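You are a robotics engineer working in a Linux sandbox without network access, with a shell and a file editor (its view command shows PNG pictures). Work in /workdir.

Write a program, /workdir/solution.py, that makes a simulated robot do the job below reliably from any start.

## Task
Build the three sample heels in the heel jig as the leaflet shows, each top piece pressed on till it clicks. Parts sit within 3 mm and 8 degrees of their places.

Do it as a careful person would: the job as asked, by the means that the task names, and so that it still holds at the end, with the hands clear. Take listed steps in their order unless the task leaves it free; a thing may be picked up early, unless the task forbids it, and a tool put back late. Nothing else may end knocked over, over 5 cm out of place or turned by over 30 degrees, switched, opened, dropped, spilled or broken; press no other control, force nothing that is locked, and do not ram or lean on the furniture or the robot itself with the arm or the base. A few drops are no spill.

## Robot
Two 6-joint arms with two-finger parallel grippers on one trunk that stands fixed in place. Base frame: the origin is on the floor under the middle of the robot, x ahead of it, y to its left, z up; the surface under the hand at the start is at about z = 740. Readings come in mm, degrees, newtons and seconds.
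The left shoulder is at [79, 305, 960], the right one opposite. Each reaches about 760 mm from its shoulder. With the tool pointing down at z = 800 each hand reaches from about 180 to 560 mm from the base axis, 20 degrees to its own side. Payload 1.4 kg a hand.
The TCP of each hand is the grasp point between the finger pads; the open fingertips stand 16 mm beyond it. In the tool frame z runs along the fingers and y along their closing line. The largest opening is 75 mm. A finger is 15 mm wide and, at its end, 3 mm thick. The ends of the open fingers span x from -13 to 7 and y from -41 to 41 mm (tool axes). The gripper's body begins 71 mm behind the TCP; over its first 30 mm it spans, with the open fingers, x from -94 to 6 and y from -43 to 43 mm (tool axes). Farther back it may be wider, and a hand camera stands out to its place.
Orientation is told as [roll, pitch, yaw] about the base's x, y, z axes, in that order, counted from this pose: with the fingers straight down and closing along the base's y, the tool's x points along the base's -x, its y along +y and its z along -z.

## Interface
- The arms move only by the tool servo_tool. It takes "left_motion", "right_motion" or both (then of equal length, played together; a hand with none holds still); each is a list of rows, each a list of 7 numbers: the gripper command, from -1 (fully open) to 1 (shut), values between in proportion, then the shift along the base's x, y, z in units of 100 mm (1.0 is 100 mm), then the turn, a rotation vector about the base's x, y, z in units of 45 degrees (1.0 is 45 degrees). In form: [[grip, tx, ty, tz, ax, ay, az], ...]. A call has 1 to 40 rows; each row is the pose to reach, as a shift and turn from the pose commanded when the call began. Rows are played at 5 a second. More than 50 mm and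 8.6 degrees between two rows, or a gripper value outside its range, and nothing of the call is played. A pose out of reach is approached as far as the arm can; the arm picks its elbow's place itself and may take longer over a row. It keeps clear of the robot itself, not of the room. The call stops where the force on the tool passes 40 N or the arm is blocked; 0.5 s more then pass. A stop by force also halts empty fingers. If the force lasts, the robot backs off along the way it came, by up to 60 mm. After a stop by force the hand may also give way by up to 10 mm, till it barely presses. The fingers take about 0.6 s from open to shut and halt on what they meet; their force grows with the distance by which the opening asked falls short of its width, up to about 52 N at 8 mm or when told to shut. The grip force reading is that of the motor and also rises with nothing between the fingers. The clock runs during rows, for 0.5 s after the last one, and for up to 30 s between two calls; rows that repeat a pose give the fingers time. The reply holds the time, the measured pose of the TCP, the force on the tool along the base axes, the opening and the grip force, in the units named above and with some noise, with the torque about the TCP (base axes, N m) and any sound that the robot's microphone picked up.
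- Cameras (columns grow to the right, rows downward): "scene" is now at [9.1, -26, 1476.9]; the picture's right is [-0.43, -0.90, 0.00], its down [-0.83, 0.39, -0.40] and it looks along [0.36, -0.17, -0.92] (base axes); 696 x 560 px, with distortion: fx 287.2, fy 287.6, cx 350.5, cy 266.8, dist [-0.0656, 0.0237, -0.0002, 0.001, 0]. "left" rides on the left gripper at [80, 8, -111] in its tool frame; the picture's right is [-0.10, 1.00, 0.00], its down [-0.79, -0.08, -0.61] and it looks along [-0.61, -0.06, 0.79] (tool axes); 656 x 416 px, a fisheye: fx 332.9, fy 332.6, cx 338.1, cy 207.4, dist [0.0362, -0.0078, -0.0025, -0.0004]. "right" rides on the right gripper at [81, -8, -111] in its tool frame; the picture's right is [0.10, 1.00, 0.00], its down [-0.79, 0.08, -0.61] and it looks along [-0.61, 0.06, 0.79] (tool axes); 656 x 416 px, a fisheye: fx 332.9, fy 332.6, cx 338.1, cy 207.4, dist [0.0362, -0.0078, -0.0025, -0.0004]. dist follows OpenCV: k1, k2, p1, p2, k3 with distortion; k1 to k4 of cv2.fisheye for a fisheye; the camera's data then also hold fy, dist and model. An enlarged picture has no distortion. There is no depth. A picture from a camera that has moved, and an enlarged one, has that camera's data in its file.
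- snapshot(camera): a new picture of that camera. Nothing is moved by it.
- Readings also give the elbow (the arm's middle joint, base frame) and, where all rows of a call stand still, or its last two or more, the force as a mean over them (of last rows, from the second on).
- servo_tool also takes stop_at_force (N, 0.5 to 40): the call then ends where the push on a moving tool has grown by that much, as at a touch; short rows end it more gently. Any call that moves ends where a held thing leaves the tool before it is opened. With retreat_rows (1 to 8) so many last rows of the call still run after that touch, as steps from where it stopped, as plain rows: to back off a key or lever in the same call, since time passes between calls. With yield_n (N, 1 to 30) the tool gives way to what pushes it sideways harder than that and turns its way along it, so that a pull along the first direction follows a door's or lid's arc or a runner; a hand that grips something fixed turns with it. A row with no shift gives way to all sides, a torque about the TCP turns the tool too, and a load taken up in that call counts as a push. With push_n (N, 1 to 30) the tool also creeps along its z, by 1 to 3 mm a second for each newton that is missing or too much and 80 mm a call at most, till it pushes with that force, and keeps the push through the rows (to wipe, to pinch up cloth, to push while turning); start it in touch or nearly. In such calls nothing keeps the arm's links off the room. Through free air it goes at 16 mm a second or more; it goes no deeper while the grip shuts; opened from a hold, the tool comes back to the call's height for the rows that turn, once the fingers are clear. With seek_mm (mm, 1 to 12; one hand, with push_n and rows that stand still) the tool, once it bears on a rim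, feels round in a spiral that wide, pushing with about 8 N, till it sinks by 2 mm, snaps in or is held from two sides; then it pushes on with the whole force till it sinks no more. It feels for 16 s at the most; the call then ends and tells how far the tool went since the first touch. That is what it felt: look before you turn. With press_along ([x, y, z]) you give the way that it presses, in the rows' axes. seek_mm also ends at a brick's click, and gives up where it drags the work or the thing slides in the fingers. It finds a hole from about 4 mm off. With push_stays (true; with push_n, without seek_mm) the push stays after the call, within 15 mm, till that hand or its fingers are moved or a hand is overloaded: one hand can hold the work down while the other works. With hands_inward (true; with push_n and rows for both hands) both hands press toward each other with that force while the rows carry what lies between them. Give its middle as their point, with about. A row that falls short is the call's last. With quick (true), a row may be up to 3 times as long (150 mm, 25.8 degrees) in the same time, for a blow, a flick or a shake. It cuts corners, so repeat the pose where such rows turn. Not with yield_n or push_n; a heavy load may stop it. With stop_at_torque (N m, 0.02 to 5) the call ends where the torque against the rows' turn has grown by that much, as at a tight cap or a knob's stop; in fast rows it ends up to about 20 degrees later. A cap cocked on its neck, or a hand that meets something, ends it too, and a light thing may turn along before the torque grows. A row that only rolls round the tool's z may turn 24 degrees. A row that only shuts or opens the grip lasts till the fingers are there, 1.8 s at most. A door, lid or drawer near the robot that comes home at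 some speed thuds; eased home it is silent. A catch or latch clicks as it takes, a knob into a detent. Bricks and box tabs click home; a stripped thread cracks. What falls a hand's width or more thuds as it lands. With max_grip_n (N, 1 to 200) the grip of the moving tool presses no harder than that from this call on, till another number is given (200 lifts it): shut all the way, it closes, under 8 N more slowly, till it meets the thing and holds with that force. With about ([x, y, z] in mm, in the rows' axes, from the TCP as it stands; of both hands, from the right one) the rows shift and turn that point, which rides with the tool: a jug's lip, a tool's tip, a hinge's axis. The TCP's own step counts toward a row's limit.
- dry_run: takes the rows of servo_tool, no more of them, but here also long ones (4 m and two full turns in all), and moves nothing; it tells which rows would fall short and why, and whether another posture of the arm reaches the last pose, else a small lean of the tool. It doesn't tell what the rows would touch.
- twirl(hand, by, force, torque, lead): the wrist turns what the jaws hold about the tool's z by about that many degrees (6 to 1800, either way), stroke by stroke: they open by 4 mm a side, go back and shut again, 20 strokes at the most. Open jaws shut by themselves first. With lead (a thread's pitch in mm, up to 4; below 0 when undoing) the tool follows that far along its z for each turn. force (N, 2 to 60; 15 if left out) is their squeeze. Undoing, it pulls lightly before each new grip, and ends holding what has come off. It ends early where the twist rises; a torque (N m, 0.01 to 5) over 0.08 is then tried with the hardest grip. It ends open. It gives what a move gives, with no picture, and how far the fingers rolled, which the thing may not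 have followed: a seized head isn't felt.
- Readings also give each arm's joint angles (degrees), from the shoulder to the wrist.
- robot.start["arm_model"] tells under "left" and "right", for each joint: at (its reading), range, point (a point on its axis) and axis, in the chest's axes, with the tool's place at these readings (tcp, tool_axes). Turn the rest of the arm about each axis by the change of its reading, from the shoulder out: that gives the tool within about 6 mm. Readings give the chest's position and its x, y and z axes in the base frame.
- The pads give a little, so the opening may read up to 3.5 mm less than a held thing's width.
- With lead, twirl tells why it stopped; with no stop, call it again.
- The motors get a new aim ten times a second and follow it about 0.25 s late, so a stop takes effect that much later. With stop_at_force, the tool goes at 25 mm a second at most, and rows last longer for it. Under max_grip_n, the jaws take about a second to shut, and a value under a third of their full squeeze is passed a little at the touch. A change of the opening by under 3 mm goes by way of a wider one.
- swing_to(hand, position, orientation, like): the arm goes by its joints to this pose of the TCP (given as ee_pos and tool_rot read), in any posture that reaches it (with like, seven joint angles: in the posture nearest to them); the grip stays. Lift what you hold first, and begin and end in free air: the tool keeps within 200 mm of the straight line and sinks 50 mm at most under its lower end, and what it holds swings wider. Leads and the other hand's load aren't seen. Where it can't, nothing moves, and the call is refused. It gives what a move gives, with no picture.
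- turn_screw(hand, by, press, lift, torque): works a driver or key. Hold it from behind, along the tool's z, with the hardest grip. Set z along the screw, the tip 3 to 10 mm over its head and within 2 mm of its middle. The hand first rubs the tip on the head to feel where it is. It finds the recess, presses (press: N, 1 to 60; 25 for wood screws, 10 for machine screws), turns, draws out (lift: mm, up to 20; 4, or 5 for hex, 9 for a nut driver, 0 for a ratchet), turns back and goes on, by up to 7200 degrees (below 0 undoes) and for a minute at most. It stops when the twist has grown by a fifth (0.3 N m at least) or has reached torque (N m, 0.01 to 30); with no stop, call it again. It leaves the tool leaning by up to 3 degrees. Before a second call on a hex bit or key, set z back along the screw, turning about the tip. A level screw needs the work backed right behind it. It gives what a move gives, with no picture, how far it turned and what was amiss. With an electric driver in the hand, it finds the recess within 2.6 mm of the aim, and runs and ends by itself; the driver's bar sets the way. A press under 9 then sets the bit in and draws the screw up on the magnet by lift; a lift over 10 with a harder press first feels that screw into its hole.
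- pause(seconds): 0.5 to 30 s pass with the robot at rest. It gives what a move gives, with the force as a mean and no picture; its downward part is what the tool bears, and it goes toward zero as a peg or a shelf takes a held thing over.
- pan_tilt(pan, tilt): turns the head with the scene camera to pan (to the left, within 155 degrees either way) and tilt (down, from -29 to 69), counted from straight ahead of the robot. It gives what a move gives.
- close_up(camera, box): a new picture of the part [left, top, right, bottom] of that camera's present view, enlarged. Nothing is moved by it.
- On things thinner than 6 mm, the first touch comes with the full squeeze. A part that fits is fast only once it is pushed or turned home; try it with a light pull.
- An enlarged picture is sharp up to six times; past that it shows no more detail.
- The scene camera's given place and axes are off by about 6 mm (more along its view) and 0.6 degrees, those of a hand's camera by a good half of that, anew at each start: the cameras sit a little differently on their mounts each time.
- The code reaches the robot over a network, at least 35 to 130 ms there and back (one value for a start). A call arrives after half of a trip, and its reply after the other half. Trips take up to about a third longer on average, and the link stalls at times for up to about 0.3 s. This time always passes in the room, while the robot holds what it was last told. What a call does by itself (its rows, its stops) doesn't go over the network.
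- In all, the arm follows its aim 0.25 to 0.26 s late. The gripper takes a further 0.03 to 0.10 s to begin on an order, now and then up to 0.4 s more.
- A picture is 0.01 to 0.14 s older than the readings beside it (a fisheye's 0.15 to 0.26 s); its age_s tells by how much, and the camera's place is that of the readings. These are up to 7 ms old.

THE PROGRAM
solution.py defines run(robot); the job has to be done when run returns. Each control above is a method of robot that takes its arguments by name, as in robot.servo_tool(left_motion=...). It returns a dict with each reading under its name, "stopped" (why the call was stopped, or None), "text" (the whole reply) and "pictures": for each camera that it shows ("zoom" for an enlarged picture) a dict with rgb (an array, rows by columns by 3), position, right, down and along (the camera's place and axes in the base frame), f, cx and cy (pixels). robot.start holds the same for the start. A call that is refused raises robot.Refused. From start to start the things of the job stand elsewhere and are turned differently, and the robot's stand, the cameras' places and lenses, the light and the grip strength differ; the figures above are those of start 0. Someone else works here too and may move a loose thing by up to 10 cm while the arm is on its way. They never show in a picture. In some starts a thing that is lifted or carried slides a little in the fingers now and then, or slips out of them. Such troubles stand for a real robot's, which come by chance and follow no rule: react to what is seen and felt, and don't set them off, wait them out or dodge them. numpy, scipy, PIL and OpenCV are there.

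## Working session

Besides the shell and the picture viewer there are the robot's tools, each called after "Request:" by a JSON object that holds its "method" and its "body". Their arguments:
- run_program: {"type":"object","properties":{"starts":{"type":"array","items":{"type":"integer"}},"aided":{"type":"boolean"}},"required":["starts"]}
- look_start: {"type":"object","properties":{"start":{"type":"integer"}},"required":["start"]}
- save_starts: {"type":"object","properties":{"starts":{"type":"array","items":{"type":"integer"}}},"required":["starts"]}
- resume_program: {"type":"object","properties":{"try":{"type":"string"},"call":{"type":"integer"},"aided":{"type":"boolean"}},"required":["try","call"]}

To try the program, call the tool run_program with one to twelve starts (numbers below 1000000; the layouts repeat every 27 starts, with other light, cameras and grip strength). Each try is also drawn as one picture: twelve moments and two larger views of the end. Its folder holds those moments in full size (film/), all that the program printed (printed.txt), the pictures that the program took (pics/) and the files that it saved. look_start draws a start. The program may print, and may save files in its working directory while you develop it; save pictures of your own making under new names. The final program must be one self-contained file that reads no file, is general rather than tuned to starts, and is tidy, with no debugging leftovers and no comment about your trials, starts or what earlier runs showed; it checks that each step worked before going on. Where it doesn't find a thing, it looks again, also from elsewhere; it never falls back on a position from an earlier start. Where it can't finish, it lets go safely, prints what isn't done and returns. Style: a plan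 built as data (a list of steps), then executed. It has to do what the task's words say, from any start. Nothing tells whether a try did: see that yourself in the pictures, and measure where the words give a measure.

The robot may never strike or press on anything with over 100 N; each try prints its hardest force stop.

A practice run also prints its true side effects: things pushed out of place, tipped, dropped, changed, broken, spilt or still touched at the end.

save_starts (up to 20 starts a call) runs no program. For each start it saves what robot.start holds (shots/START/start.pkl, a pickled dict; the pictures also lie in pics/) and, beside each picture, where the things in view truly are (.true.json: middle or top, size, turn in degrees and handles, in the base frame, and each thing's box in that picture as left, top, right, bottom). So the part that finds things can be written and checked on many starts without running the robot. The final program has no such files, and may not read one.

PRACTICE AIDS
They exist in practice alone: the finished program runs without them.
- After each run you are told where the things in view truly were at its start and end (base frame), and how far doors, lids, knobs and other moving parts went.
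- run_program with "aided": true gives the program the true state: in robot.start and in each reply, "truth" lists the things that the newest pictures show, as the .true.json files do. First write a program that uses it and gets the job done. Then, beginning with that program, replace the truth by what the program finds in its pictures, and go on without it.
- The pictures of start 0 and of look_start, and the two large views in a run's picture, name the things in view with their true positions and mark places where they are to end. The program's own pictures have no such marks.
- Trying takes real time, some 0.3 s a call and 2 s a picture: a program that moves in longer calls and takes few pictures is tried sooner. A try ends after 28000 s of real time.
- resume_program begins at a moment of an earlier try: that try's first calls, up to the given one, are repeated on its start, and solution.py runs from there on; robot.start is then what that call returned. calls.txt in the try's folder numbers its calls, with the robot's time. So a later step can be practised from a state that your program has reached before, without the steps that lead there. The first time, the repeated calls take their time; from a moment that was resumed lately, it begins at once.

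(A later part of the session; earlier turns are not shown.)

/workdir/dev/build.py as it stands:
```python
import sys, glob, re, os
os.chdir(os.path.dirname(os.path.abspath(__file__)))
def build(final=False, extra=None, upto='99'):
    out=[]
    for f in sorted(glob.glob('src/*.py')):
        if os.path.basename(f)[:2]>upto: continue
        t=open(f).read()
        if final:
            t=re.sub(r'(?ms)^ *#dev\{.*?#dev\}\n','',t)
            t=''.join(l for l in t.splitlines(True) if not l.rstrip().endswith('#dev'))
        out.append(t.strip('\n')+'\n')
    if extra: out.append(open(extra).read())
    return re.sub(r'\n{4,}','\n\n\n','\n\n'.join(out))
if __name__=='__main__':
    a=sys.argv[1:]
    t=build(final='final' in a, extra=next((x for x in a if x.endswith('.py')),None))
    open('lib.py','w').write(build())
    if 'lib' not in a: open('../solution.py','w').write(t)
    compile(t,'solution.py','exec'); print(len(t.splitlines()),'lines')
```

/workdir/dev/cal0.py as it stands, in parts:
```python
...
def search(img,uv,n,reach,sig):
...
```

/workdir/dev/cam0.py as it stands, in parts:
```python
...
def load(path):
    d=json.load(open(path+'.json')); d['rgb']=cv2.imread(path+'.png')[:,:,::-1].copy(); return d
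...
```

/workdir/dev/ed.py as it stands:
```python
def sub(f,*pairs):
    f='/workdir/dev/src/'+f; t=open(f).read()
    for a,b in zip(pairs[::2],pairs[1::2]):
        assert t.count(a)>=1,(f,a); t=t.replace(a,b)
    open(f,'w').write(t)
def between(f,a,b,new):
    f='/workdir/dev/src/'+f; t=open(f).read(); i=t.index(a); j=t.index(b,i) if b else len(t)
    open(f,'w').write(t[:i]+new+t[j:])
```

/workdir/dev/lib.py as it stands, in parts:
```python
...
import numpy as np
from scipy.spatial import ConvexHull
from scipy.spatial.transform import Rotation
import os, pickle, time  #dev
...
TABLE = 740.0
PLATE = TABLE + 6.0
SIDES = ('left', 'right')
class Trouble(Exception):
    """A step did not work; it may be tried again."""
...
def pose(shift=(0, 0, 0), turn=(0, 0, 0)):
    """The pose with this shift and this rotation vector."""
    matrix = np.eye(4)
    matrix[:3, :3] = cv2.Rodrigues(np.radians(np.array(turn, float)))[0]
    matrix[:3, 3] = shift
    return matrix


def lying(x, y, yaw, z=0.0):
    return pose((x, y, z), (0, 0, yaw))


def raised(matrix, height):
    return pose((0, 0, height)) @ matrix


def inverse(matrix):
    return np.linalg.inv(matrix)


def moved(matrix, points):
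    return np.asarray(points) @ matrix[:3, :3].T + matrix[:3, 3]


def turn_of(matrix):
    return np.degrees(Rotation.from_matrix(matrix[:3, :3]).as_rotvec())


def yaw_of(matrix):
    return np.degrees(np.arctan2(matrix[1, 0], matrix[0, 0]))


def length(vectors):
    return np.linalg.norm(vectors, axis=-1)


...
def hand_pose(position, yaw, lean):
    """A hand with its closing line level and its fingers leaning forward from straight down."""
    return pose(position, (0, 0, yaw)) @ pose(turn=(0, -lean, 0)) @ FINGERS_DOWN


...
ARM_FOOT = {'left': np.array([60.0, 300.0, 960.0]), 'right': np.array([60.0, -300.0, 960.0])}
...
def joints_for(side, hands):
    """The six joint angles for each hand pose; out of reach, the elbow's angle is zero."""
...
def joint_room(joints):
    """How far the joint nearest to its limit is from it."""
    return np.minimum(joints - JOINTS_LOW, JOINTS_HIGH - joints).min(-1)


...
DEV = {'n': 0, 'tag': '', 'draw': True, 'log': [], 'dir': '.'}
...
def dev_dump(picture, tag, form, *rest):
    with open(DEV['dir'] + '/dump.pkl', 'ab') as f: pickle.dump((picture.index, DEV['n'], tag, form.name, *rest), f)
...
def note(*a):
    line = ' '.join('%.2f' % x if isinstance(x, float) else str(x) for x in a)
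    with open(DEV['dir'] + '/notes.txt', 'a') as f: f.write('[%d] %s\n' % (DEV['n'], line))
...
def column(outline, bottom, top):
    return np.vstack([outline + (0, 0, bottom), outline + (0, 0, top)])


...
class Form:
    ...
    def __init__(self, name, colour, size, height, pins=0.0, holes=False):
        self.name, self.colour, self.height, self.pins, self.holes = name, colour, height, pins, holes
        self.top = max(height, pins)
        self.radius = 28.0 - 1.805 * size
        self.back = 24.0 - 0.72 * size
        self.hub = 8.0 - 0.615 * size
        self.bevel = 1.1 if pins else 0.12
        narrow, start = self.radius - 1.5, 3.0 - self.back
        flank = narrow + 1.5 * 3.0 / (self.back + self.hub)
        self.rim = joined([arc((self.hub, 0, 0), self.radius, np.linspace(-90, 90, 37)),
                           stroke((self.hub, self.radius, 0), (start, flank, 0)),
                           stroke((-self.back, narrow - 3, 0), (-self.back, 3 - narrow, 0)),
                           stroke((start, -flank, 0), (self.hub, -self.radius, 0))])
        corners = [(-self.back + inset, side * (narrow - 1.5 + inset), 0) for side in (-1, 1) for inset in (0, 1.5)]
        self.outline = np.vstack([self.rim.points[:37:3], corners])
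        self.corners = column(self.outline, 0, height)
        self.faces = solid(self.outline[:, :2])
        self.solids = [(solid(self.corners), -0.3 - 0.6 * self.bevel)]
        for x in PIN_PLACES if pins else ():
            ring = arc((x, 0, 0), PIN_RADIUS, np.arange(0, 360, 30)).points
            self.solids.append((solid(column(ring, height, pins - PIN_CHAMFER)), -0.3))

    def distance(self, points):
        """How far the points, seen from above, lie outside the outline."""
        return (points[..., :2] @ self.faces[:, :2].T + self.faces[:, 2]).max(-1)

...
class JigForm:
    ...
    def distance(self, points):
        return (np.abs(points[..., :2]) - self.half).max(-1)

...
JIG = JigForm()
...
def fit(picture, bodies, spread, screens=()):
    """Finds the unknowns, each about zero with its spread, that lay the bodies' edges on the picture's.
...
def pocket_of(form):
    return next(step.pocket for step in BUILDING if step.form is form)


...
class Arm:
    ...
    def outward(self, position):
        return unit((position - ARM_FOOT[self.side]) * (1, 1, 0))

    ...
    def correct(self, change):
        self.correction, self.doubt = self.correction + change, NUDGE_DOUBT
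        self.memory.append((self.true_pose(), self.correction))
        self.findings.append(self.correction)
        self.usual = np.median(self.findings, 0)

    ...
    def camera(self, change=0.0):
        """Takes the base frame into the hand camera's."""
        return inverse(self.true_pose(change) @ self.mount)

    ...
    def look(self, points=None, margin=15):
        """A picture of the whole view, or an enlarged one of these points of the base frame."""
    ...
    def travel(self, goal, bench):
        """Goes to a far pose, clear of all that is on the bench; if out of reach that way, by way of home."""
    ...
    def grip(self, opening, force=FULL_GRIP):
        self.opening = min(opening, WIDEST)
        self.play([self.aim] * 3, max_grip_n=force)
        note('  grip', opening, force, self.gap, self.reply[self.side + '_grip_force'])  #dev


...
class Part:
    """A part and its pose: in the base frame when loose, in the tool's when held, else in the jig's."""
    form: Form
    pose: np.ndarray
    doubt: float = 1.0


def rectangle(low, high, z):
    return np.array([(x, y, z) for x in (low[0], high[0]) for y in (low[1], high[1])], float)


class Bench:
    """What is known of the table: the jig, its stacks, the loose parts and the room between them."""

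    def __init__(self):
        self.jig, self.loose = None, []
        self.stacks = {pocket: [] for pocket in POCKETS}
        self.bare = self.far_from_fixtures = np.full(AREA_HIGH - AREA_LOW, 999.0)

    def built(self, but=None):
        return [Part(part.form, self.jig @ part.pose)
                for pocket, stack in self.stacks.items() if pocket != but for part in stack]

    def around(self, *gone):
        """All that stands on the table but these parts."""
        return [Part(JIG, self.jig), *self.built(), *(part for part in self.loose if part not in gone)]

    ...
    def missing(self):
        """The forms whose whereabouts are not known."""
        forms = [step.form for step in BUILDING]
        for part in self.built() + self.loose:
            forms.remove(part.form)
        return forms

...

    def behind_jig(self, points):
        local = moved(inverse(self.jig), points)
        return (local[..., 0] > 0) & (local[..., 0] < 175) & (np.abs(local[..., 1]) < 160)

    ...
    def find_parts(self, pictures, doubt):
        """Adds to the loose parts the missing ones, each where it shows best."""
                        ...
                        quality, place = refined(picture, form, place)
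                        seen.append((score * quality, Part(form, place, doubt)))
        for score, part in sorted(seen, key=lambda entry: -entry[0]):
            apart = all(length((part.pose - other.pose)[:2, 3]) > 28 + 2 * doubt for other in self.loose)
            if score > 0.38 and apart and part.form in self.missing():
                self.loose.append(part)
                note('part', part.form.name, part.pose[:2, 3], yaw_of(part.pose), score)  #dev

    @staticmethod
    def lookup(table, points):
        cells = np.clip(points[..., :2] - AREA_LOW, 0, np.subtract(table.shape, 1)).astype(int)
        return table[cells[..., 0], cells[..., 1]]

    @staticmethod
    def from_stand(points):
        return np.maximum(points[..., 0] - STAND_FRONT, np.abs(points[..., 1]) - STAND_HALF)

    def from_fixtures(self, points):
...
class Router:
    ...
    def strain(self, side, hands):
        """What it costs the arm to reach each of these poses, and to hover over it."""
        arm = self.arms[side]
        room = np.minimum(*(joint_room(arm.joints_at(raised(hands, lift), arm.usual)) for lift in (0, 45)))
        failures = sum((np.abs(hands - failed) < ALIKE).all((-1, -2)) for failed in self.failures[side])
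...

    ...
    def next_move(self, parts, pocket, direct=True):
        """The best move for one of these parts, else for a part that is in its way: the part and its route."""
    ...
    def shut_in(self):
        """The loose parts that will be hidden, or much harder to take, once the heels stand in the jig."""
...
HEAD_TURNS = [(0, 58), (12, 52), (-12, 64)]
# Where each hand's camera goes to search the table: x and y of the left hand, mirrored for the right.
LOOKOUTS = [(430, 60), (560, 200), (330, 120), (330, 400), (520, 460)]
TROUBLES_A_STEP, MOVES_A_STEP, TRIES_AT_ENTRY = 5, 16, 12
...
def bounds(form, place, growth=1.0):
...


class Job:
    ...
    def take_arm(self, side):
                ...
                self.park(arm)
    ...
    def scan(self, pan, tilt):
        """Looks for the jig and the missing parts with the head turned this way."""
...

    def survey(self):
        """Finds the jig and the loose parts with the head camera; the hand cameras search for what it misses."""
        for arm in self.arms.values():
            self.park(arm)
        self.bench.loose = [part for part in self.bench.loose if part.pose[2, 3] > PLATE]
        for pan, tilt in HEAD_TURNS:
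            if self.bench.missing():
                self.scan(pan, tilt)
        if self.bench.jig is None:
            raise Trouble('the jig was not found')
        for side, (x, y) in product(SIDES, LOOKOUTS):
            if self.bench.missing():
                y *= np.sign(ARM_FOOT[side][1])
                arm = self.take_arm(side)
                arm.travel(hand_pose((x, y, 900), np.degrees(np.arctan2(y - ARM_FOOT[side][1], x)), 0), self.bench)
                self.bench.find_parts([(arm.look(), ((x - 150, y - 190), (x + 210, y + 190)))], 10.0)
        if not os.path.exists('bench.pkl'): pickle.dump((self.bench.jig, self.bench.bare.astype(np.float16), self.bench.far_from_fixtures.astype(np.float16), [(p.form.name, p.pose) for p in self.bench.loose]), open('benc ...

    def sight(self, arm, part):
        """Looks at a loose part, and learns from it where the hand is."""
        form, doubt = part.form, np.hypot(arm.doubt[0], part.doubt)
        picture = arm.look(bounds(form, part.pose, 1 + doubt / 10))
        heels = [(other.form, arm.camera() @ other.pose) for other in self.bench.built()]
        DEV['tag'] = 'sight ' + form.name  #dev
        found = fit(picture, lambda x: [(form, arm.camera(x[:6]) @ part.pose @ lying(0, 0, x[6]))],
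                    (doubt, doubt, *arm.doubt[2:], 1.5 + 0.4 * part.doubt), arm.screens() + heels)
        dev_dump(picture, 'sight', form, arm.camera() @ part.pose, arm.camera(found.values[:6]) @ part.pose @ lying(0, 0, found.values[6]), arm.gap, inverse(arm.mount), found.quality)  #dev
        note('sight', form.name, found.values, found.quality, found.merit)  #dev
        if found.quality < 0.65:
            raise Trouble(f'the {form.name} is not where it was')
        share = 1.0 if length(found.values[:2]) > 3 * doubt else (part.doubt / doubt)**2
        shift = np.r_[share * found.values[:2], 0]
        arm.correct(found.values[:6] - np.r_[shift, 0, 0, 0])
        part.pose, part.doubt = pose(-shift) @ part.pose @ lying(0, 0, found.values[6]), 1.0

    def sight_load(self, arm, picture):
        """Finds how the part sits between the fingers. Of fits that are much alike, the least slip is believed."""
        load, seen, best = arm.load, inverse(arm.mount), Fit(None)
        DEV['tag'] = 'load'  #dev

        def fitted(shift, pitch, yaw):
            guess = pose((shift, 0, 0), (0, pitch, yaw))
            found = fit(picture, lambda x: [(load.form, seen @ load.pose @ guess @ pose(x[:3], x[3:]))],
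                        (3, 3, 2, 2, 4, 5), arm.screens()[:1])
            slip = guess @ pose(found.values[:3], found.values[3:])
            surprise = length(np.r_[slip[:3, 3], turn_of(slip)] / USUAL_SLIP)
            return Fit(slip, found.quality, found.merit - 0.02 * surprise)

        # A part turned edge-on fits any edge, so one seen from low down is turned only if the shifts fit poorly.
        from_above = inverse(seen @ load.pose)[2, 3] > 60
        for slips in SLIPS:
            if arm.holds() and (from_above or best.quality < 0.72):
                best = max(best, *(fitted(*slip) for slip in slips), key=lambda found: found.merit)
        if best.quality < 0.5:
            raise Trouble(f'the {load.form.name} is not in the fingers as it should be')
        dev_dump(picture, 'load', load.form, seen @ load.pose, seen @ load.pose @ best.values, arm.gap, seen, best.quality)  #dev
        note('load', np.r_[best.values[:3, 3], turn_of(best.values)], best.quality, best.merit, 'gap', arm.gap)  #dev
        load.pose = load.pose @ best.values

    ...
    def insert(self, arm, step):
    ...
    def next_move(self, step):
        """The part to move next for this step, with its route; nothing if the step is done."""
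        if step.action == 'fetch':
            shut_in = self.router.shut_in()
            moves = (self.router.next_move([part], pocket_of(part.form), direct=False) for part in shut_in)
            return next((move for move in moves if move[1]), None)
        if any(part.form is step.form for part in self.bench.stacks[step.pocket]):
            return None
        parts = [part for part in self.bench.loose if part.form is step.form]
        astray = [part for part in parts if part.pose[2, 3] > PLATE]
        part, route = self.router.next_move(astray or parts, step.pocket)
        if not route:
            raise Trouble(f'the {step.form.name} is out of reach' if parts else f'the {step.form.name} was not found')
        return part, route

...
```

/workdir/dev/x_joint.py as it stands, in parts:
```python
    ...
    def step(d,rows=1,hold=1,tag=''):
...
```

```bash
cd /workdir/dev; cat > /tmp/e1.py <<'E'
import sys; sys.path.insert(0,'/workdir/dev')
from ed import *
sub('10_base.py','from scipy.spatial import ConvexHull\n','from scipy.optimize import linprog\nfrom scipy.spatial import ConvexHull\n')
sub('50_bench.py','''    pose: np.ndarray
    doubt: float = 1.0

''','''    pose: np.ndarray
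    doubt: float = 1.0

    def perched(self):
        """Whether this loose part lies on something else than the table alone."""
        return self.pose[2, 3] > TABLE + 1

    def among(self, parts):
        return any(part.form is self.form and length((part.pose - self.pose)[:2, 3]) < 12 for part in parts)

    def heights_over(self, thing):
        """How high the thing rises above the table, under or right beside each point of this part's sole."""
        over = thing.form.distance(moved(inverse(thing.pose) @ self.pose, self.form.sole)) < 2
        return over * (thing.pose[2, 3] + thing.form.corners[:, 2].max() - TABLE)

''',
'''    @staticmethod
    def lookup(''','''    def allow_for_falls(self, earlier):
        """Lays each part that is new at its place on what is under it; a part that it hides is still there."""
        settled = [part for part in earlier if not part.perched()]
        for part in [part for part in self.loose if not part.perched() and not part.among(settled)]:
            for old in settled:
                if old.form in self.missing() and not old.among(self.loose) and part.heights_over(old).any():
                    self.loose.append(Part(old.form, old.pose, 4.0))
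            heights = np.max([part.heights_over(thing) for thing in self.around(part)], 0)
            if heights.any():
                # It rests in the plane that is lowest at its middle and nowhere below these heights.
                rows = part.form.sole + (0, 0, 1)
                x, y, z = linprog(rows.mean(0), -rows, -heights, bounds=(None, None)).x
                part.pose, part.doubt = part.pose @ pose((0, 0, z), np.degrees(np.arctan((y, -x, 0)))), 4.0
                note('PERCHED', part.form.name, part.pose[:3, 3], turn_of(lying(0, 0, -yaw_of(part.pose)) @ part.pose))  #dev

    @staticmethod
    def lookup(''')
sub('20_models.py','''        self.corners = column(self.outline, 0, height)
''','''        self.corners = column(self.outline, 0, height)
        self.sole = np.vstack([share * self.rim.points for share in (0.4, 0.7, 1)])
''')
sub('70_job.py','LOOKOUTS = [(430, 60), (560, 200), (330, 120), (330, 400), (520, 460)]','LOOKOUTS = [(390, 100), (430, 300), (390, 490), (280, 440), (280, 130)]')
between('70_job.py','        self.bench.loose = [part for part in self.bench.loose if part.pose[2, 3] > PLATE]','        if not os.path.exists','''        bench, earlier = self.bench, self.bench.loose
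        bench.loose = [part for part in earlier if bench.in_jig(part)]
        for pan, tilt in HEAD_TURNS:
            if bench.missing():
                self.scan(pan, tilt)
        if bench.jig is None:
            raise Trouble('the jig was not found')
        if earlier:
            bench.allow_for_falls(earlier)
        for side, (x, y) in product(SIDES, LOOKOUTS):
            if bench.missing():
                with suppress(Trouble):
                    self.search(self.take_arm(side), np.array([x, y * np.sign(ARM_FOOT[side][1]), 900]))
''')
sub('70_job.py','''    def survey(self):''','''    def search(self, arm, lookout):
        """Looks for the missing parts with the hand camera, from this place."""
        x, y, _ = outward = arm.outward(lookout)
        arm.travel(hand_pose(lookout, np.degrees(np.arctan2(y, x)), 0), self.bench)
        middle = (lookout + 100 * outward)[:2]
        self.bench.find_parts([(arm.look(), (middle - 180, middle + 180))], 10.0)

    def survey(self):''')
sub('50_bench.py','''    def behind_jig(self''','''    def in_jig(self, part):
        return part.pose[2, 3] > PLATE and JIG.distance(moved(inverse(self.jig), part.pose[:3, 3])) < -25

    def behind_jig(self''')
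between('70_job.py','    def sight(self, arm, part):','    def sight_load','''    def sight(self, arm, part):
        """Looks at a loose part, and learns from it where the hand is. A perched part may lie flat after all."""
        form, doubt = part.form, np.hypot(arm.doubt[0], part.doubt)
        picture = arm.look(bounds(form, part.pose, 1 + doubt / 10))
        screens = arm.screens() + [(other.form, arm.camera() @ other.pose) for other in self.bench.built()]
        DEV['tag'] = 'sight ' + form.name  #dev

        def fitted(guess, tilt):
            spread = (doubt, doubt, *arm.doubt[2:], tilt, tilt, 1.5 + 0.4 * part.doubt)
            found = fit(picture, lambda x: [(form, arm.camera(x[:6]) @ guess @ pose(turn=x[6:]))], spread, screens)
            note('sight', form.name, guess[2, 3] - TABLE, found.values, found.quality, found.merit)  #dev
            return found._replace(values=(found.values[:6], guess @ pose(turn=found.values[6:])))

        fits = [fitted(lying(*part.pose[:2, 3], yaw_of(part.pose), TABLE), 0.01)] if not self.bench.in_jig(part) else []
        fits += [fitted(part.pose, part.doubt)] if part.perched() else []
        (change, place), quality, _ = max(fits, key=lambda found: found.merit)
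        dev_dump(picture, 'sight', form, arm.camera() @ part.pose, arm.camera(change) @ place, arm.gap, inverse(arm.mount), quality)  #dev
        if quality < 0.65:
            raise Trouble(f'the {form.name} is not where it was')
        share = 1.0 if length(change[:2]) > 3 * doubt else (part.doubt / doubt)**2
        shift = np.r_[share * change[:2], 0]
        arm.correct(change - np.r_[shift, 0, 0, 0])
        part.pose, part.doubt = pose(-shift) @ place, 1.0

''')
between('70_job.py',"        if step.action == 'fetch':\n            shut_in","        if not route:\n            raise Trouble(f'the {step.form.name} is out",'''        fetching = step.action == 'fetch'
        if not fetching and any(part.form is step.form for part in self.bench.stacks[step.pocket]):
            return None
        perched = [part for part in self.bench.loose if part.perched()]
        for part in perched + (self.router.shut_in() if fetching else []):
            if part.form is not step.form:
                part, route = self.router.next_move([part], pocket_of(part.form), direct=False)
                if route:
                    return part, route
        if fetching:
            return None
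        parts = [part for part in self.bench.loose if part.form is step.form]
        part, route = self.router.next_move([part for part in parts if part in perched] or parts, step.pocket)
''')
E
python3 /tmp/e1.py; python3 build.py; python3 - <<'E'
import sys; sys.path.insert(0,'/workdir/dev')
from lib import *
for x,y in LOOKOUTS:
    h=hand_pose((x,y,900),np.degrees(np.arctan2(y-300,x-60)),0); print((x,y),joint_room(joints_for('left',h)).round(1), joints_for('left',h))
E
sed -n 1,60p t_replay.py
```

```text
1727 lines
(390, 100) 18.7 [-31.22  37.16  59.69  83.15   0.    -0.  ]
(430, 300) 21.0 [ 0.   33.33 65.87 80.81  0.    0.  ]
(390, 490) 19.4 [29.93 35.91 61.73 82.36  0.    0.  ]
(280, 440) 30.2 [32.47  9.93 98.51 71.57  0.    0.  ]
(280, 130) 29.4 [-37.69  13.51  94.12  72.37   0.     0.  ]
from t_dump import *
import lib
M=[]; lib.dev_dump=lambda *a:0; lib.note=lambda *a:M.append('q%.2f m%.2f'%a[2:4])
class A:
    def holds(s): return True
    def screens(s): return [(Fingers(s.gap).screen(),inverse(s.mount))]
tot=0
for d in sys.argv[1:]:
    G={}; last=None
    for e in entries(d):
        if e[2]=='load': G.setdefault(e[1],[last!='load']).append(e)
        last=e[2]
    for n,(first,*c) in G.items():
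        f,n,tag,nm,prior,P,gap,seen,q=c[0]; old=max(c,key=lambda e:e[-1])
        form=FORMS[nm]; p=load_pic(f); a=A(); a.gap=gap; a.mount=inverse(seen); a.load=Part(form,a.mount@prior); tot+=1
        try: lib.Job.sight_load(None,a,p)
        except Trouble: print(d[-11:],n,'LOST',old[-1]); continue
        new=seen@a.load.pose
        if length((inverse(old[5])@new)[:3,3])>1.0 or length(turn_of(inverse(old[5])@new))>3:
            s=lambda X:np.r_[(inverse(prior)@X)[:3,3],turn_of(inverse(prior)@X)].round(1)
            print(d[-11:],n,'F' if first else '-',nm[:10],'old q%.2f'%old[-1],s(old[5]),'new',M[-1],s(new),'eye',inverse(prior)[:3,3].round())
print(tot)
```

```bash
cd /workdir/dev; cat > x_drop.py <<'E'
# practice only: lets go of loads on purpose over other things, to exercise the recovery
_insert, _put_down, _scan, _carry = Job.insert, Job.put_down, Job.scan, Job.carry_out
X = {'armed': False, 'rng': None, 'hide': True}
def _drop(self, arm):
    rng, b = X['rng'], self.bench
    for _ in range(200):
        ang = rng.uniform(0, 2 * np.pi); u = np.array([np.cos(ang), np.sin(ang), 0])
        if X['kind'] == 'jig' or not b.loose:
            p = moved(b.jig, (-52 - rng.uniform(0, 22), rng.uniform(-140, 140), 0)) if rng.random() < .6 else moved(b.jig, (rng.uniform(-40, 40), rng.choice((-1, 1)) * (145 + rng.uniform(0, 20)), 0)); name = 'jig'
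        else:
            o = b.loose[rng.integers(len(b.loose))]; r = rng.uniform(12, 48); p = o.pose[:3, 3] + r * u; name = '%s r=%.0f' % (o.form.name, r)
            if o.form.pins: continue
        spot = lying(p[0], p[1], rng.uniform(-180, 180), TABLE)
        if self.router.strain(arm.side, raised(spot, 30) @ arm.grasp.pose) < 8 and not b.behind_jig(spot[:3, 3]):
            arm.travel(raised(spot, 55) @ arm.grasp.pose, b)
            note('@@ DROP', arm.load.form.name, 'on', name, spot[:2, 3], yaw_of(spot))
            arm.grip(arm.gap + 14); X['armed'] = False
            raise Trouble('dropped on purpose')
def insert(self, arm, step):
    if X['armed']: _drop(self, arm)
    _insert(self, arm, step)
def put_down(self, arm, spot):
    if X['armed']: _drop(self, arm)
    _put_down(self, arm, spot)
def scan(self, pan, tilt):
    _scan(self, pan, tilt)
    if X['hide']:
        if 'gone' not in X: X['gone'] = self.bench.loose[X['rng'].integers(len(self.bench.loose))]; note('@@ HIDE', X['gone'].form.name, X['gone'].pose[:2, 3], yaw_of(X['gone'].pose))
        self.bench.loose = [p for p in self.bench.loose if not p.among([X['gone']])]
def carry_out(self, step):
    if X['rng'] is None: X['rng'] = np.random.default_rng(int(abs(self.robot.start['left_ee_pos'][0]) * 10))
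    X['armed'] = step.action != 'fetch' and X['rng'].random() < 0.6; X['kind'] = 'jig' if X['rng'].random() < 0.25 else 'part'
    done = _carry(self, step); X['hide'] = False
    return done
Job.insert, Job.put_down, Job.scan, Job.carry_out = insert, put_down, scan, carry_out
E
python3 build.py
```

```text
1727 lines
```

Request:
{"method": "run_program", "body": {"starts": [22]}}

```text
start 22: the program ran to its end; ended at 849 s after 427 calls; force stops 0; side effects: none; picture: runs/034_start22/film.png
truly, at the start (base frame, mm): low heel seat middle [351.0, 345.0, 758.0], turned -72.0 degrees; large lift middle [321.0, 635.0, 744.0], turned -117.0 degrees; middling lift middle [515.0, 446.0, 744.0], turned -139.0 degrees; medium heel seat middle [618.0, -113.0, 762.0], turned 102.0 degrees; large lift middle [698.0, -213.0, 744.0], turned -39.0 degrees; middling lift middle [281.0, 178.0, 744.0], turned -55.0 degrees; small lift middle [365.0, 240.0, 744.0], turned 83.0 degrees; high heel seat middle [615.0, 164.0, 766.0], turned -71.0 degrees; large lift middle [347.0, -133.0, 744.0], turned -8.0 degrees; middling lift middle [526.0, -209.0, 744.0], turned -159.0 degrees; small lift middle [316.0, -260.0, 744.0], turned -27.0 degrees; tiny lift middle [547.0, 355.0, 744.0], turned 62.0 degrees; top piece middle [589.0, 81.0, 744.0], turned -66.0 degrees; top piece middle [526.0, -124.0, 744.0], turned -108.0 degrees; top piece middle [303.0, -48.0, 744.0], turned 70.0 degrees
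truly, at the end (base frame, mm): low heel seat middle [473.0, 195.0, 766.0], turned -91.0 degrees; large lift middle [472.0, 194.0, 767.0], turned -91.0 degrees; middling lift middle [472.0, 194.0, 775.0], turned -91.0 degrees; medium heel seat middle [473.0, 110.0, 770.0], turned -90.0 degrees; large lift middle [471.0, 26.0, 767.0], turned -90.0 degrees; middling lift middle [472.0, 110.0, 775.0], turned -90.0 degrees; small lift middle [470.0, 26.0, 783.0], turned -90.0 degrees; high heel seat middle [472.0, 25.0, 774.0], turned -90.0 degrees; large lift middle [473.0, 110.0, 767.0], turned -90.0 degrees; middling lift middle [471.0, 26.0, 775.0], turned -90.0 degrees; small lift middle [471.0, 110.0, 783.0], turned -90.0 degrees; tiny lift middle [469.0, 26.0, 791.0], turned -90.0 degrees; top piece middle [471.0, 195.0, 784.0], turned -90.0 degrees; top piece middle [470.0, 110.0, 792.0], turned -91.0 degrees; top piece middle [468.0, 25.0, 800.0], turned -90.0 degrees
The three heels are built.
```

```bash
cd /workdir/dev; grep -E "STEP|!!|PERCH" ../runs/034_start22/notes.txt | cut -c1-170 | head -14; python3 build.py x_drop.py
```

```text
[9] == STEP  fetch None black top piece left 0.00 35.00 [589.3   85.64] [370. 525.] 31.10 t 7.60
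[12] == STEP  fetch None high heel seat left 0.00 25.00 [612.17 168.24] [310.  75.] 28.16 t 67.70
[15] == STEP  seat LOW low heel seat left 0.00 10.00 [344.32 347.35] False 0.00 t 107.90
[21] == STEP  seat MEDIUM medium heel seat right 180.00 40.00 [ 631.07 -107.02] [280. 285.] 43.46 t 13.40
[24] == STEP  seat MEDIUM medium heel seat left 0.00 10.00 [283.61 291.51] False 2.51 t 149.40
[30] == STEP  seat HIGH high heel seat left 0.00 10.00 [310.64  75.28] False 0.00 t 227.90
[37] == STEP  thread LOW large lift left 0.00 10.00 [312.15 640.68] False 0.00 t 262.90
[44] == STEP  thread MEDIUM large lift right 0.00 40.00 [ 350.46 -135.13] False 9.86 t 188.70
[51] == STEP HOOK thread HIGH large lift right 45.83 55.00 [ 704.47 -212.2 ] [ 649.97 -219.63] 67.21 t 343.40
[60] == STEP  thread HIGH large lift right 0.00 45.00 [ 657.28 -220.36] False 19.33 t 371.60
[67] == STEP  thread LOW middling lift left 0.00 10.00 [510.76 454.81] False 0.00 t 306.80
[75] == STEP  thread MEDIUM middling lift left 0.00 0.00 [277.94 178.23] False 5.37 t 459.40
[82] == STEP  thread HIGH middling lift right 0.00 30.00 [ 530.7  -200.65] False 4.43 t 421.60
[90] == STEP  thread MEDIUM small lift right 0.00 40.00 [ 319.27 -260.6 ] False 13.16 t 535.00
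1764 lines
```

Request:
{"method": "run_program", "body": {"starts": [20,22,3,9]}}

```text
start 20: the program ran to its end; ended at 1981 s after 1136 calls; force stops 0; side effects: sh medium top on the floor; picture: runs/035_start20/film.png
truly, at the start (base frame, mm): low heel seat middle [640.0, 336.0, 758.0], turned 11.0 degrees; large lift middle [426.0, 400.0, 744.0], turned -13.0 degrees; middling lift middle [706.0, 164.0, 744.0], turned -103.0 degrees; medium heel seat middle [450.0, -107.0, 762.0], turned -178.0 degrees; large lift middle [647.0, -360.0, 744.0], turned -90.0 degrees; middling lift middle [527.0, 450.0, 744.0], turned -100.0 degrees; small lift middle [412.0, 161.0, 744.0], turned 12.0 degrees; high heel seat middle [704.0, 7.0, 766.0], turned 50.0 degrees; large lift middle [376.0, 29.0, 744.0], turned -4.0 degrees; middling lift middle [539.0, -445.0, 744.0], turned 70.0 degrees; small lift middle [541.0, -303.0, 744.0], turned -26.0 degrees; tiny lift middle [481.0, 291.0, 744.0], turned -130.0 degrees; top piece middle [450.0, 42.0, 744.0], turned -97.0 degrees; top piece middle [626.0, -175.0, 744.0], turned -20.0 degrees; top piece middle [340.0, 198.0, 744.0], turned -120.0 degrees
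truly, at the end (base frame, mm): low heel seat middle [574.0, 145.0, 766.0], turned -89.0 degrees; large lift middle [573.0, 145.0, 767.0], turned -89.0 degrees; middling lift middle [572.0, 59.0, 775.0], turned -91.0 degrees; medium heel seat middle [573.0, 59.0, 770.0], turned -90.0 degrees; large lift middle [573.0, 59.0, 767.0], turned -90.0 degrees; middling lift middle [572.0, 145.0, 775.0], turned -89.0 degrees; small lift middle [571.0, -25.0, 783.0], turned -90.0 degrees; high heel seat middle [573.0, -25.0, 774.0], turned -90.0 degrees; large lift middle [573.0, -24.0, 767.0], turned -90.0 degrees; middling lift middle [572.0, -24.0, 775.0], turned -91.0 degrees; small lift middle [571.0, 60.0, 783.0], turned -90.0 degrees; tiny lift middle [570.0, -25.0, 791.0], turned -90.0 degrees; top piece middle [571.0, 145.0, 784.0], turned -90.0 degrees; top piece middle [252.0, 113.0, 21.0], turned -45.0 degrees; top piece middle [341.0, 198.0, 744.0], turned -120.0 degrees
Trouble: the middling lift is not where it was.
Trouble: dropped on purpose.
Trouble: dropped on purpose.
Trouble: dropped on purpose.
Trouble: dropped on purpose.
Trouble: dropped on purpose.
Trouble: dropped on purpose.
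Trouble: dropped on purpose.
Trouble: dropped on purpose.
Trouble: the black top piece is held too low.
Trouble: dropped on purpose.
Trouble: the grey top piece was not found.
Trouble: the grey top piece was not found.
Trouble: the grey top piece was not found.
Trouble: the grey top piece was not found.
Not done: the grey top piece of the MEDIUM heel.
Not done: the orange top piece of the HIGH heel.

start 22: the program ran to its end; ended at 1403 s after 803 calls; force stops 0; side effects: none; picture: runs/035_start22/film.png
truly, at the start (base frame, mm): low heel seat middle [351.0, 345.0, 758.0], turned -72.0 degrees; large lift middle [321.0, 635.0, 744.0], turned -117.0 degrees; middling lift middle [515.0, 446.0, 744.0], turned -139.0 degrees; medium heel seat middle [618.0, -113.0, 762.0], turned 102.0 degrees; large lift middle [698.0, -213.0, 744.0], turned -39.0 degrees; middling lift middle [281.0, 178.0, 744.0], turned -55.0 degrees; small lift middle [365.0, 240.0, 744.0], turned 83.0 degrees; high heel seat middle [615.0, 164.0, 766.0], turned -71.0 degrees; large lift middle [347.0, -133.0, 744.0], turned -8.0 degrees; middling lift middle [526.0, -209.0, 744.0], turned -159.0 degrees; small lift middle [316.0, -260.0, 744.0], turned -27.0 degrees; tiny lift middle [547.0, 355.0, 744.0], turned 62.0 degrees; top piece middle [589.0, 81.0, 744.0], turned -66.0 degrees; top piece middle [526.0, -124.0, 744.0], turned -108.0 degrees; top piece middle [303.0, -48.0, 744.0], turned 70.0 degrees
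truly, at the end (base frame, mm): low heel seat middle [474.0, 195.0, 766.0], turned -90.0 degrees; large lift middle [473.0, 195.0, 767.0], turned -89.0 degrees; middling lift middle [472.0, 195.0, 775.0], turned -89.0 degrees; medium heel seat middle [472.0, 110.0, 770.0], turned -90.0 degrees; large lift middle [472.0, 26.0, 767.0], turned -90.0 degrees; middling lift middle [472.0, 26.0, 775.0], turned -90.0 degrees; small lift middle [470.0, 110.0, 783.0], turned -91.0 degrees; high heel seat middle [473.0, 26.0, 774.0], turned -90.0 degrees; large lift middle [471.0, 110.0, 767.0], turned -90.0 degrees; middling lift middle [471.0, 110.0, 775.0], turned -91.0 degrees; small lift middle [471.0, 26.0, 783.0], turned -90.0 degrees; tiny lift middle [470.0, 26.0, 791.0], turned -90.0 degrees; top piece middle [471.0, 195.0, 784.0], turned -90.0 degrees; top piece middle [469.0, 110.0, 792.0], turned -90.0 degrees; top piece middle [469.0, 26.0, 800.0], turned -90.0 degrees
Trouble: the medium heel seat is not where it was.
Trouble: dropped on purpose.
Trouble: dropped on purpose.
Trouble: dropped on purpose.
Trouble: dropped on purpose.
Trouble: the left arm fell short of a pose.
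Trouble: dropped on purpose.
Trouble: dropped on purpose.
Trouble: dropped on purpose.
Trouble: dropped on purpose.
The three heels are built.

start 3: the program ran to its end; ended at 1428 s after 728 calls; force stops 0; side effects: none; picture: runs/035_start3/film.png
truly, at the start (base frame, mm): low heel seat middle [290.0, -108.0, 758.0], turned 61.0 degrees; large lift middle [374.0, 334.0, 744.0], turned 122.0 degrees; middling lift middle [539.0, 103.0, 744.0], turned -34.0 degrees; medium heel seat middle [384.0, -483.0, 762.0], turned -67.0 degrees; large lift middle [595.0, -174.0, 744.0], turned -156.0 degrees; middling lift middle [374.0, 108.0, 744.0], turned 89.0 degrees; small lift middle [321.0, -9.0, 744.0], turned -99.0 degrees; high heel seat middle [366.0, -337.0, 766.0], turned -31.0 degrees; large lift middle [263.0, 169.0, 744.0], turned -77.0 degrees; middling lift middle [341.0, -231.0, 744.0], turned 64.0 degrees; small lift middle [574.0, -292.0, 744.0], turned -3.0 degrees; tiny lift middle [485.0, 229.0, 744.0], turned -14.0 degrees; top piece middle [263.0, -467.0, 744.0], turned -150.0 degrees; top piece middle [285.0, -310.0, 744.0], turned 169.0 degrees; top piece middle [603.0, -7.0, 744.0], turned -162.0 degrees
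truly, at the end (base frame, mm): low heel seat middle [473.0, -6.0, 766.0], turned -90.0 degrees; large lift middle [473.0, -89.0, 767.0], turned -90.0 degrees; middling lift middle [472.0, -6.0, 775.0], turned 91.0 degrees; medium heel seat middle [473.0, -89.0, 770.0], turned -90.0 degrees; large lift middle [473.0, -5.0, 767.0], turned -90.0 degrees; middling lift middle [472.0, -89.0, 775.0], turned -90.0 degrees; small lift middle [472.0, -174.0, 783.0], turned -90.0 degrees; high heel seat middle [474.0, -174.0, 774.0], turned -90.0 degrees; large lift middle [473.0, -174.0, 767.0], turned -90.0 degrees; middling lift middle [472.0, -174.0, 775.0], turned -90.0 degrees; small lift middle [471.0, -89.0, 783.0], turned -90.0 degrees; tiny lift middle [471.0, -174.0, 791.0], turned -90.0 degrees; top piece middle [471.0, -6.0, 784.0], turned -90.0 degrees; top piece middle [470.0, -89.0, 792.0], turned -90.0 degrees; top piece middle [469.0, -174.0, 800.0], turned -90.0 degrees
Trouble: dropped on purpose.
Trouble: the grey top piece is not where it was.
Trouble: the grey top piece is not where it was.
Trouble: dropped on purpose.
Trouble: the right arm was stopped (stopped in row 3 (right hand): the held thing left the tool).
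Trouble: the large lift is not where it was.
Trouble: dropped on purpose.
Trouble: dropped on purpose.
Trouble: dropped on purpose.
Trouble: dropped on purpose.
Trouble: dropped on purpose.
Trouble: dropped on purpose.
Trouble: the small lift is held too low.
The three heels are built.

start 9: the program ran to its end; ended at 1411 s after 781 calls; force stops 0; side effects: none; picture: runs/035_start9/film.png
truly, at the start (base frame, mm): low heel seat middle [421.0, 108.0, 758.0], turned -168.0 degrees; large lift middle [719.0, 187.0, 744.0], turned -68.0 degrees; middling lift middle [332.0, 303.0, 744.0], turned -19.0 degrees; medium heel seat middle [346.0, -107.0, 762.0], turned -140.0 degrees; large lift middle [643.0, -89.0, 744.0], turned 79.0 degrees; middling lift middle [329.0, 208.0, 744.0], turned 127.0 degrees; small lift middle [618.0, 276.0, 744.0], turned 152.0 degrees; high heel seat middle [531.0, -606.0, 766.0], turned -165.0 degrees; large lift middle [330.0, 119.0, 744.0], turned -115.0 degrees; middling lift middle [462.0, -512.0, 744.0], turned -79.0 degrees; small lift middle [570.0, -475.0, 744.0], turned 131.0 degrees; tiny lift middle [597.0, 364.0, 744.0], turned -89.0 degrees; top piece middle [472.0, -346.0, 744.0], turned -20.0 degrees; top piece middle [629.0, -270.0, 744.0], turned 130.0 degrees; top piece middle [545.0, 170.0, 744.0], turned -112.0 degrees
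truly, at the end (base frame, mm): low heel seat middle [523.0, -5.0, 766.0], turned -90.0 degrees; large lift middle [522.0, -176.0, 767.0], turned -90.0 degrees; middling lift middle [522.0, -5.0, 775.0], turned -90.0 degrees; medium heel seat middle [523.0, -90.0, 770.0], turned -90.0 degrees; large lift middle [522.0, -5.0, 767.0], turned -90.0 degrees; middling lift middle [521.0, -176.0, 775.0], turned -90.0 degrees; small lift middle [521.0, -176.0, 783.0], turned -90.0 degrees; high heel seat middle [523.0, -176.0, 774.0], turned -90.0 degrees; large lift middle [523.0, -90.0, 767.0], turned -90.0 degrees; middling lift middle [521.0, -90.0, 775.0], turned -90.0 degrees; small lift middle [520.0, -90.0, 783.0], turned -91.0 degrees; tiny lift middle [519.0, -176.0, 791.0], turned -90.0 degrees; top piece middle [521.0, -5.0, 784.0], turned -89.0 degrees; top piece middle [520.0, -90.0, 792.0], turned -90.0 degrees; top piece middle [510.0, 70.0, 750.0], turned 128.0 degrees
Trouble: dropped on purpose.
Trouble: the low heel seat is not where it was.
Trouble: dropped on purpose.
Trouble: dropped on purpose.
Trouble: dropped on purpose.
Trouble: dropped on purpose.
Trouble: dropped on purpose.
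Trouble: dropped on purpose.
Trouble: dropped on purpose.
Trouble: dropped on purpose.
Trouble: the orange top piece is out of reach.
Trouble: the orange top piece is out of reach.
Trouble: the orange top piece is out of reach.
Trouble: the orange top piece is out of reach.
Not done: the orange top piece of the HIGH heel.
```

```bash
cd /workdir/dev; for s in 20 22 3 9; do echo == $s; grep -E "@@|PERCH|!!" ../runs/035_start$s/notes.txt | grep -v "on purpose" | cut -c1-120; done
```

```text
== 20
[8] @@ HIDE middling lift [ 537.57 -434.72] 160.14
[22] !! TROUBLE the middling lift is not where it was
[150] @@ DROP low heel seat on jig [494.68  24.13] 81.35
[172] @@ DROP high heel seat on jig [495.9  -46.96] 97.77
[210] @@ DROP middling lift on jig [502.5   77.83] -11.97
[219] PERCHED middling lift [497.03  79.77 744.53] [ 2.26 -9.54  0.19]
[230] @@ DROP middling lift on tiny lift r=24 [449.04 303.6 ] -82.41
[239] PERCHED middling lift [446.57 297.98 746.72] [13.29  4.9  -0.57]
[248] @@ DROP middling lift on small lift r=17 [ 527.5  -279.55] -15.36
[260] PERCHED middling lift [ 529.54 -279.43  747.7 ] [ 0.  0. -0.]
[272] @@ DROP small lift on small lift r=35 [412.36 133.12] 64.12
[277] PERCHED small lift [410.35 123.6  744.4 ] [ 7.08 -5.63  0.35]
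[281] !! TURNED 0.65 0.91
[294] @@ DROP tiny lift on orange top piece r=39 [363.9  233.63] -99.59
[309] @@ DROP black top piece on orange top piece r=22 [354.56 214.02] -52.61
[315] PERCHED black top piece [356.77 215.53 747.91] [-17.34   5.19   0.79]
[319] !! TROUBLE the black top piece is held too low
[334] @@ DROP grey top piece on orange top piece r=43 [302.7  239.28] 33.80
[336] !! TROUBLE the grey top piece was not found
[338] !! TROUBLE the grey top piece was not found
[340] !! TROUBLE the grey top piece was not found
[342] !! TROUBLE the grey top piece was not found
== 22
[9] @@ HIDE large lift [ 350.48 -135.12] 82.73
[33] !! TROUBLE the medium heel seat is not where it was
[63] @@ DROP large lift on small lift r=22 [ 336.45 -247.2 ] 30.71
[75] PERCHED large lift [ 340.46 -247.98  747.7 ] [ 0.  0. -0.]
[97] @@ DROP large lift on orange top piece r=45 [271.52 -19.07] 99.69
[114] @@ DROP middling lift on middling lift r=33 [271.23 145.8 ] -61.22
[141] @@ DROP middling lift on small lift r=16 [ 319.09 -244.27] -46.38
[150] PERCHED middling lift [ 320.19 -244.58  747.7 ] [0. 0. 0.]
[155] !! TROUBLE the left arm fell short of a pose
[169] @@ DROP middling lift on tiny lift r=40 [545.91 399.1 ] 80.16
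[176] PERCHED middling lift [546.14 379.62 747.7 ] [0. 0. 0.]
[188] @@ DROP small lift on jig [402.5  127.68] 72.99
[205] @@ DROP small lift on tiny lift r=48 [593.71 356.57] 145.46
[221] @@ DROP tiny lift on black top piece r=29 [319.87 496.92] -79.53
[226] PERCHED tiny lift [329.7  469.42 748.85] [0. 0. 0.]
== 3
[9] @@ HIDE grey top piece [ 284.56 -306.  ] -101.23
[24] @@ DROP low heel seat on grey top piece r=25 [ 258.59 -333.27] -40.30
[30] PERCHED low heel seat [ 254.5  -319.75  747.09] [10.4  -6.24  0.57]
[30] PERCHED grey top piece [ 283.44 -308.37  761.14] [0. 0. 0.]
[31] !! TROUBLE the grey top piece is not where it was
[37] PERCHED low heel seat [ 254.41 -319.74  747.09] [10.4  -6.24  0.57]
[37] PERCHED grey top piece [ 283.4  -308.35  761.14] [ 0.  0. -0.]
[39] !! TROUBLE the grey top piece is not where it was
[49] PERCHED low heel seat [ 254.51 -319.8   747.13] [10.63 -6.06  0.56]
[66] @@ DROP high heel seat on small lift r=25 [295.49 -26.63] -40.95
[72] PERCHED high heel seat [290.25 -57.18 743.9 ] [ 7.83  0.37 -0.03]
[76] !! TROUBLE the right arm was stopped (stopped in row 3 (right hand): the held thing left the tool)
[101] !! TROUBLE the large lift is not where it was
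[116] @@ DROP large lift on jig [395.77  27.98] 64.15
[122] PERCHED large lift [390.11  33.53 743.38] [-5.56 -2.84 -0.14]
[135] @@ DROP middling lift on jig [404.99 -51.24] -91.08
[145] !! TURNED 0.60 0.93
[152] @@ DROP middling lift on jig [413.85  44.83] 47.79
[158] PERCHED middling lift [414.33  32.   746.  ] [0. 0. 0.]
[170] @@ DROP middling lift on black top piece r=31 [ 279.09 -437.3 ] -134.77
[176] PERCHED middling lift [ 284.62 -417.45  744.53] [  0.   -11.34   0.  ]
[186] @@ DROP small lift on jig [407.6  -28.57] -35.61
[201] @@ DROP small lift on black top piece r=15 [ 256.35 -447.72] -88.84
[207] PERCHED small lift [ 261.95 -423.77  746.52] [  5.9  -12.31   0.64]
[210] !! TROUBLE the small lift is held too low
== 9
[9] @@ HIDE middling lift [323.42 289.19] 70.69
[26] @@ DROP low heel seat on middling lift r=35 [371.26 308.14] -41.80
[32] PERCHED middling lift [322.52 289.09 748.78] [-14.2   -8.96  -1.12]
[32] PERCHED low heel seat [369.86 300.75 750.82] [-14.39  11.51   1.46]
[37] !! TROUBLE the low heel seat is not where it was
[60] @@ DROP high heel seat on grey top piece r=38 [ 642.03 -310.1 ] 18.71
[77] @@ DROP large lift on orange top piece r=25 [517.41 179.8 ] -78.55
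[85] PERCHED large lift [504.25 178.74 746.37] [ 8.87 -7.38  0.57]
[94] @@ DROP large lift on middling lift r=27 [ 467.01 -547.57] -22.94
[133] @@ DROP middling lift on orange top piece r=37 [513.76 130.87] -59.15
[139] PERCHED middling lift [509.15 134.18 745.65] [ 9.79  6.04 -0.52]
[149] @@ DROP middling lift on middling lift r=44 [315.33 159.43] 100.72
[159] PERCHED middling lift [314.43 180.38 747.7 ] [0. 0. 0.]
[168] @@ DROP middling lift on orange top piece r=36 [504.   179.47] -104.48
[173] PERCHED middling lift [497.51 174.88 745.39] [12.63 -0.65  0.07]
[209] @@ DROP tiny lift on orange top piece r=14 [524.88 171.62] -9.38
[213] PERCHED tiny lift [528.45 173.48 748.85] [0. 0. 0.]
[244] @@ DROP orange top piece on jig [495.53  62.06] -127.12
[246] !! TROUBLE the orange top piece is out of reach
[248] !! TROUBLE the orange top piece is out of reach
[250] !! TROUBLE the orange top piece is out of reach
[252] !! TROUBLE the orange top piece is out of reach
```

```bash
cd /workdir/dev; for s in 20 22 3 9; do echo == $s; grep -A40 "@@ HIDE" ../runs/035_start$s/notes.txt | grep -E "HIDE|part |STEP|LIMIT" | head -5| cut -c1-120; done; grep -A4 "DROP orange" ../runs/035_start9/notes.txt | cut -c1-150;  grep "part orange" ../runs/035_start9/notes.txt | tail -3; R=../runs/035_start9; python3 sheet.py 2 700 $R/fit245.jpg $R/fit246.jpg ../runs/035_start3/fit14[1-2].jpg; ls ../runs/035_start3/fit1[34]*
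```

```text
== 20
[8] @@ HIDE middling lift [ 537.57 -434.72] 160.14
[12] part middling lift [ 535.76 -435.86] 160.15 0.89
[16] part middling lift [ 540.01 -434.41] 160.10 0.89
[20] part middling lift [ 541.99 -439.36] 159.90 0.56
[20] == STEP HOOK fetch None middling lift left -100.07 45.00 [696.57 176.34] [645.94 197.82] 69.23 t 64.40
== 22
[9] @@ HIDE large lift [ 350.48 -135.12] 82.73
[13] part large lift [ 350.18 -135.76] 82.62 0.68
[17] part large lift [ 351.06 -134.53] 82.72 0.69
[18] part large lift [ 357.47 -155.24] 83.36 0.51
[18] == STEP  fetch None black top piece left 0.00 35.00 [589.31  85.67] [340. 525.] 31.09 t 39.40
== 3
[9] @@ HIDE grey top piece [ 284.56 -306.  ] -101.23
[11] part grey top piece [ 286.34 -306.03] -101.21 0.86
[13] part grey top piece [ 282.86 -305.48] -101.06 0.86
[16] part grey top piece [ 281.95 -324.03] -98.37 0.79
[16] == STEP  fetch None large lift right 90.00 25.00 [ 587.64 -169.4 ] [ 490. -405.] 29.70 t 81.80
== 9
[9] @@ HIDE middling lift [323.42 289.19] 70.69
[13] part middling lift [325.3  287.66] 70.70 0.88
[17] part middling lift [321.62 290.92] 70.78 0.88
[18] part middling lift [336.69 310.03] 69.90 0.83
[18] == STEP  fetch None large lift right 180.00 40.00 [641.09 -98.78] [340.  15.] 45.17 t 11.60
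[244] @@ DROP orange top piece on jig [495.53  62.06] -127.12
[244]   grip 51.00 200 50.90 0.00
[244] !! TROUBLE dropped on purpose
[244]   move [-1.21  1.29  1.98] [ 0.11 -0.1  -0.21] F [1.8 3.3 0.9] sur [-0.34  0.05  0.42 -0.34  0.08 -0.55] dq [ 95.19 -54.69  53.98  -0.81   9.54 
[246] part orange top piece [507.11  63.22] -142.79 0.45
[248] part orange top piece [507.09  63.21] -142.86 0.46
[250] part orange top piece [507.11  63.23] -142.86 0.46
[252] part orange top piece [507.04  63.15] -142.60 0.46
../runs/035_start3/fit130.jpg
../runs/035_start3/fit131.jpg
../runs/035_start3/fit132.jpg
../runs/035_start3/fit133.jpg
../runs/035_start3/fit134.jpg
../runs/035_start3/fit135.jpg
../runs/035_start3/fit136.jpg
../runs/035_start3/fit137.jpg
../runs/035_start3/fit138.jpg
../runs/035_start3/fit139.jpg
../runs/035_start3/fit140.jpg
../runs/035_start3/fit141.jpg
../runs/035_start3/fit142.jpg
../runs/035_start3/fit143.jpg
../runs/035_start3/fit144.jpg
../runs/035_start3/fit145.jpg
../runs/035_start3/fit146.jpg
../runs/035_start3/fit147.jpg
../runs/035_start3/fit148.jpg
../runs/035_start3/fit149.jpg
```

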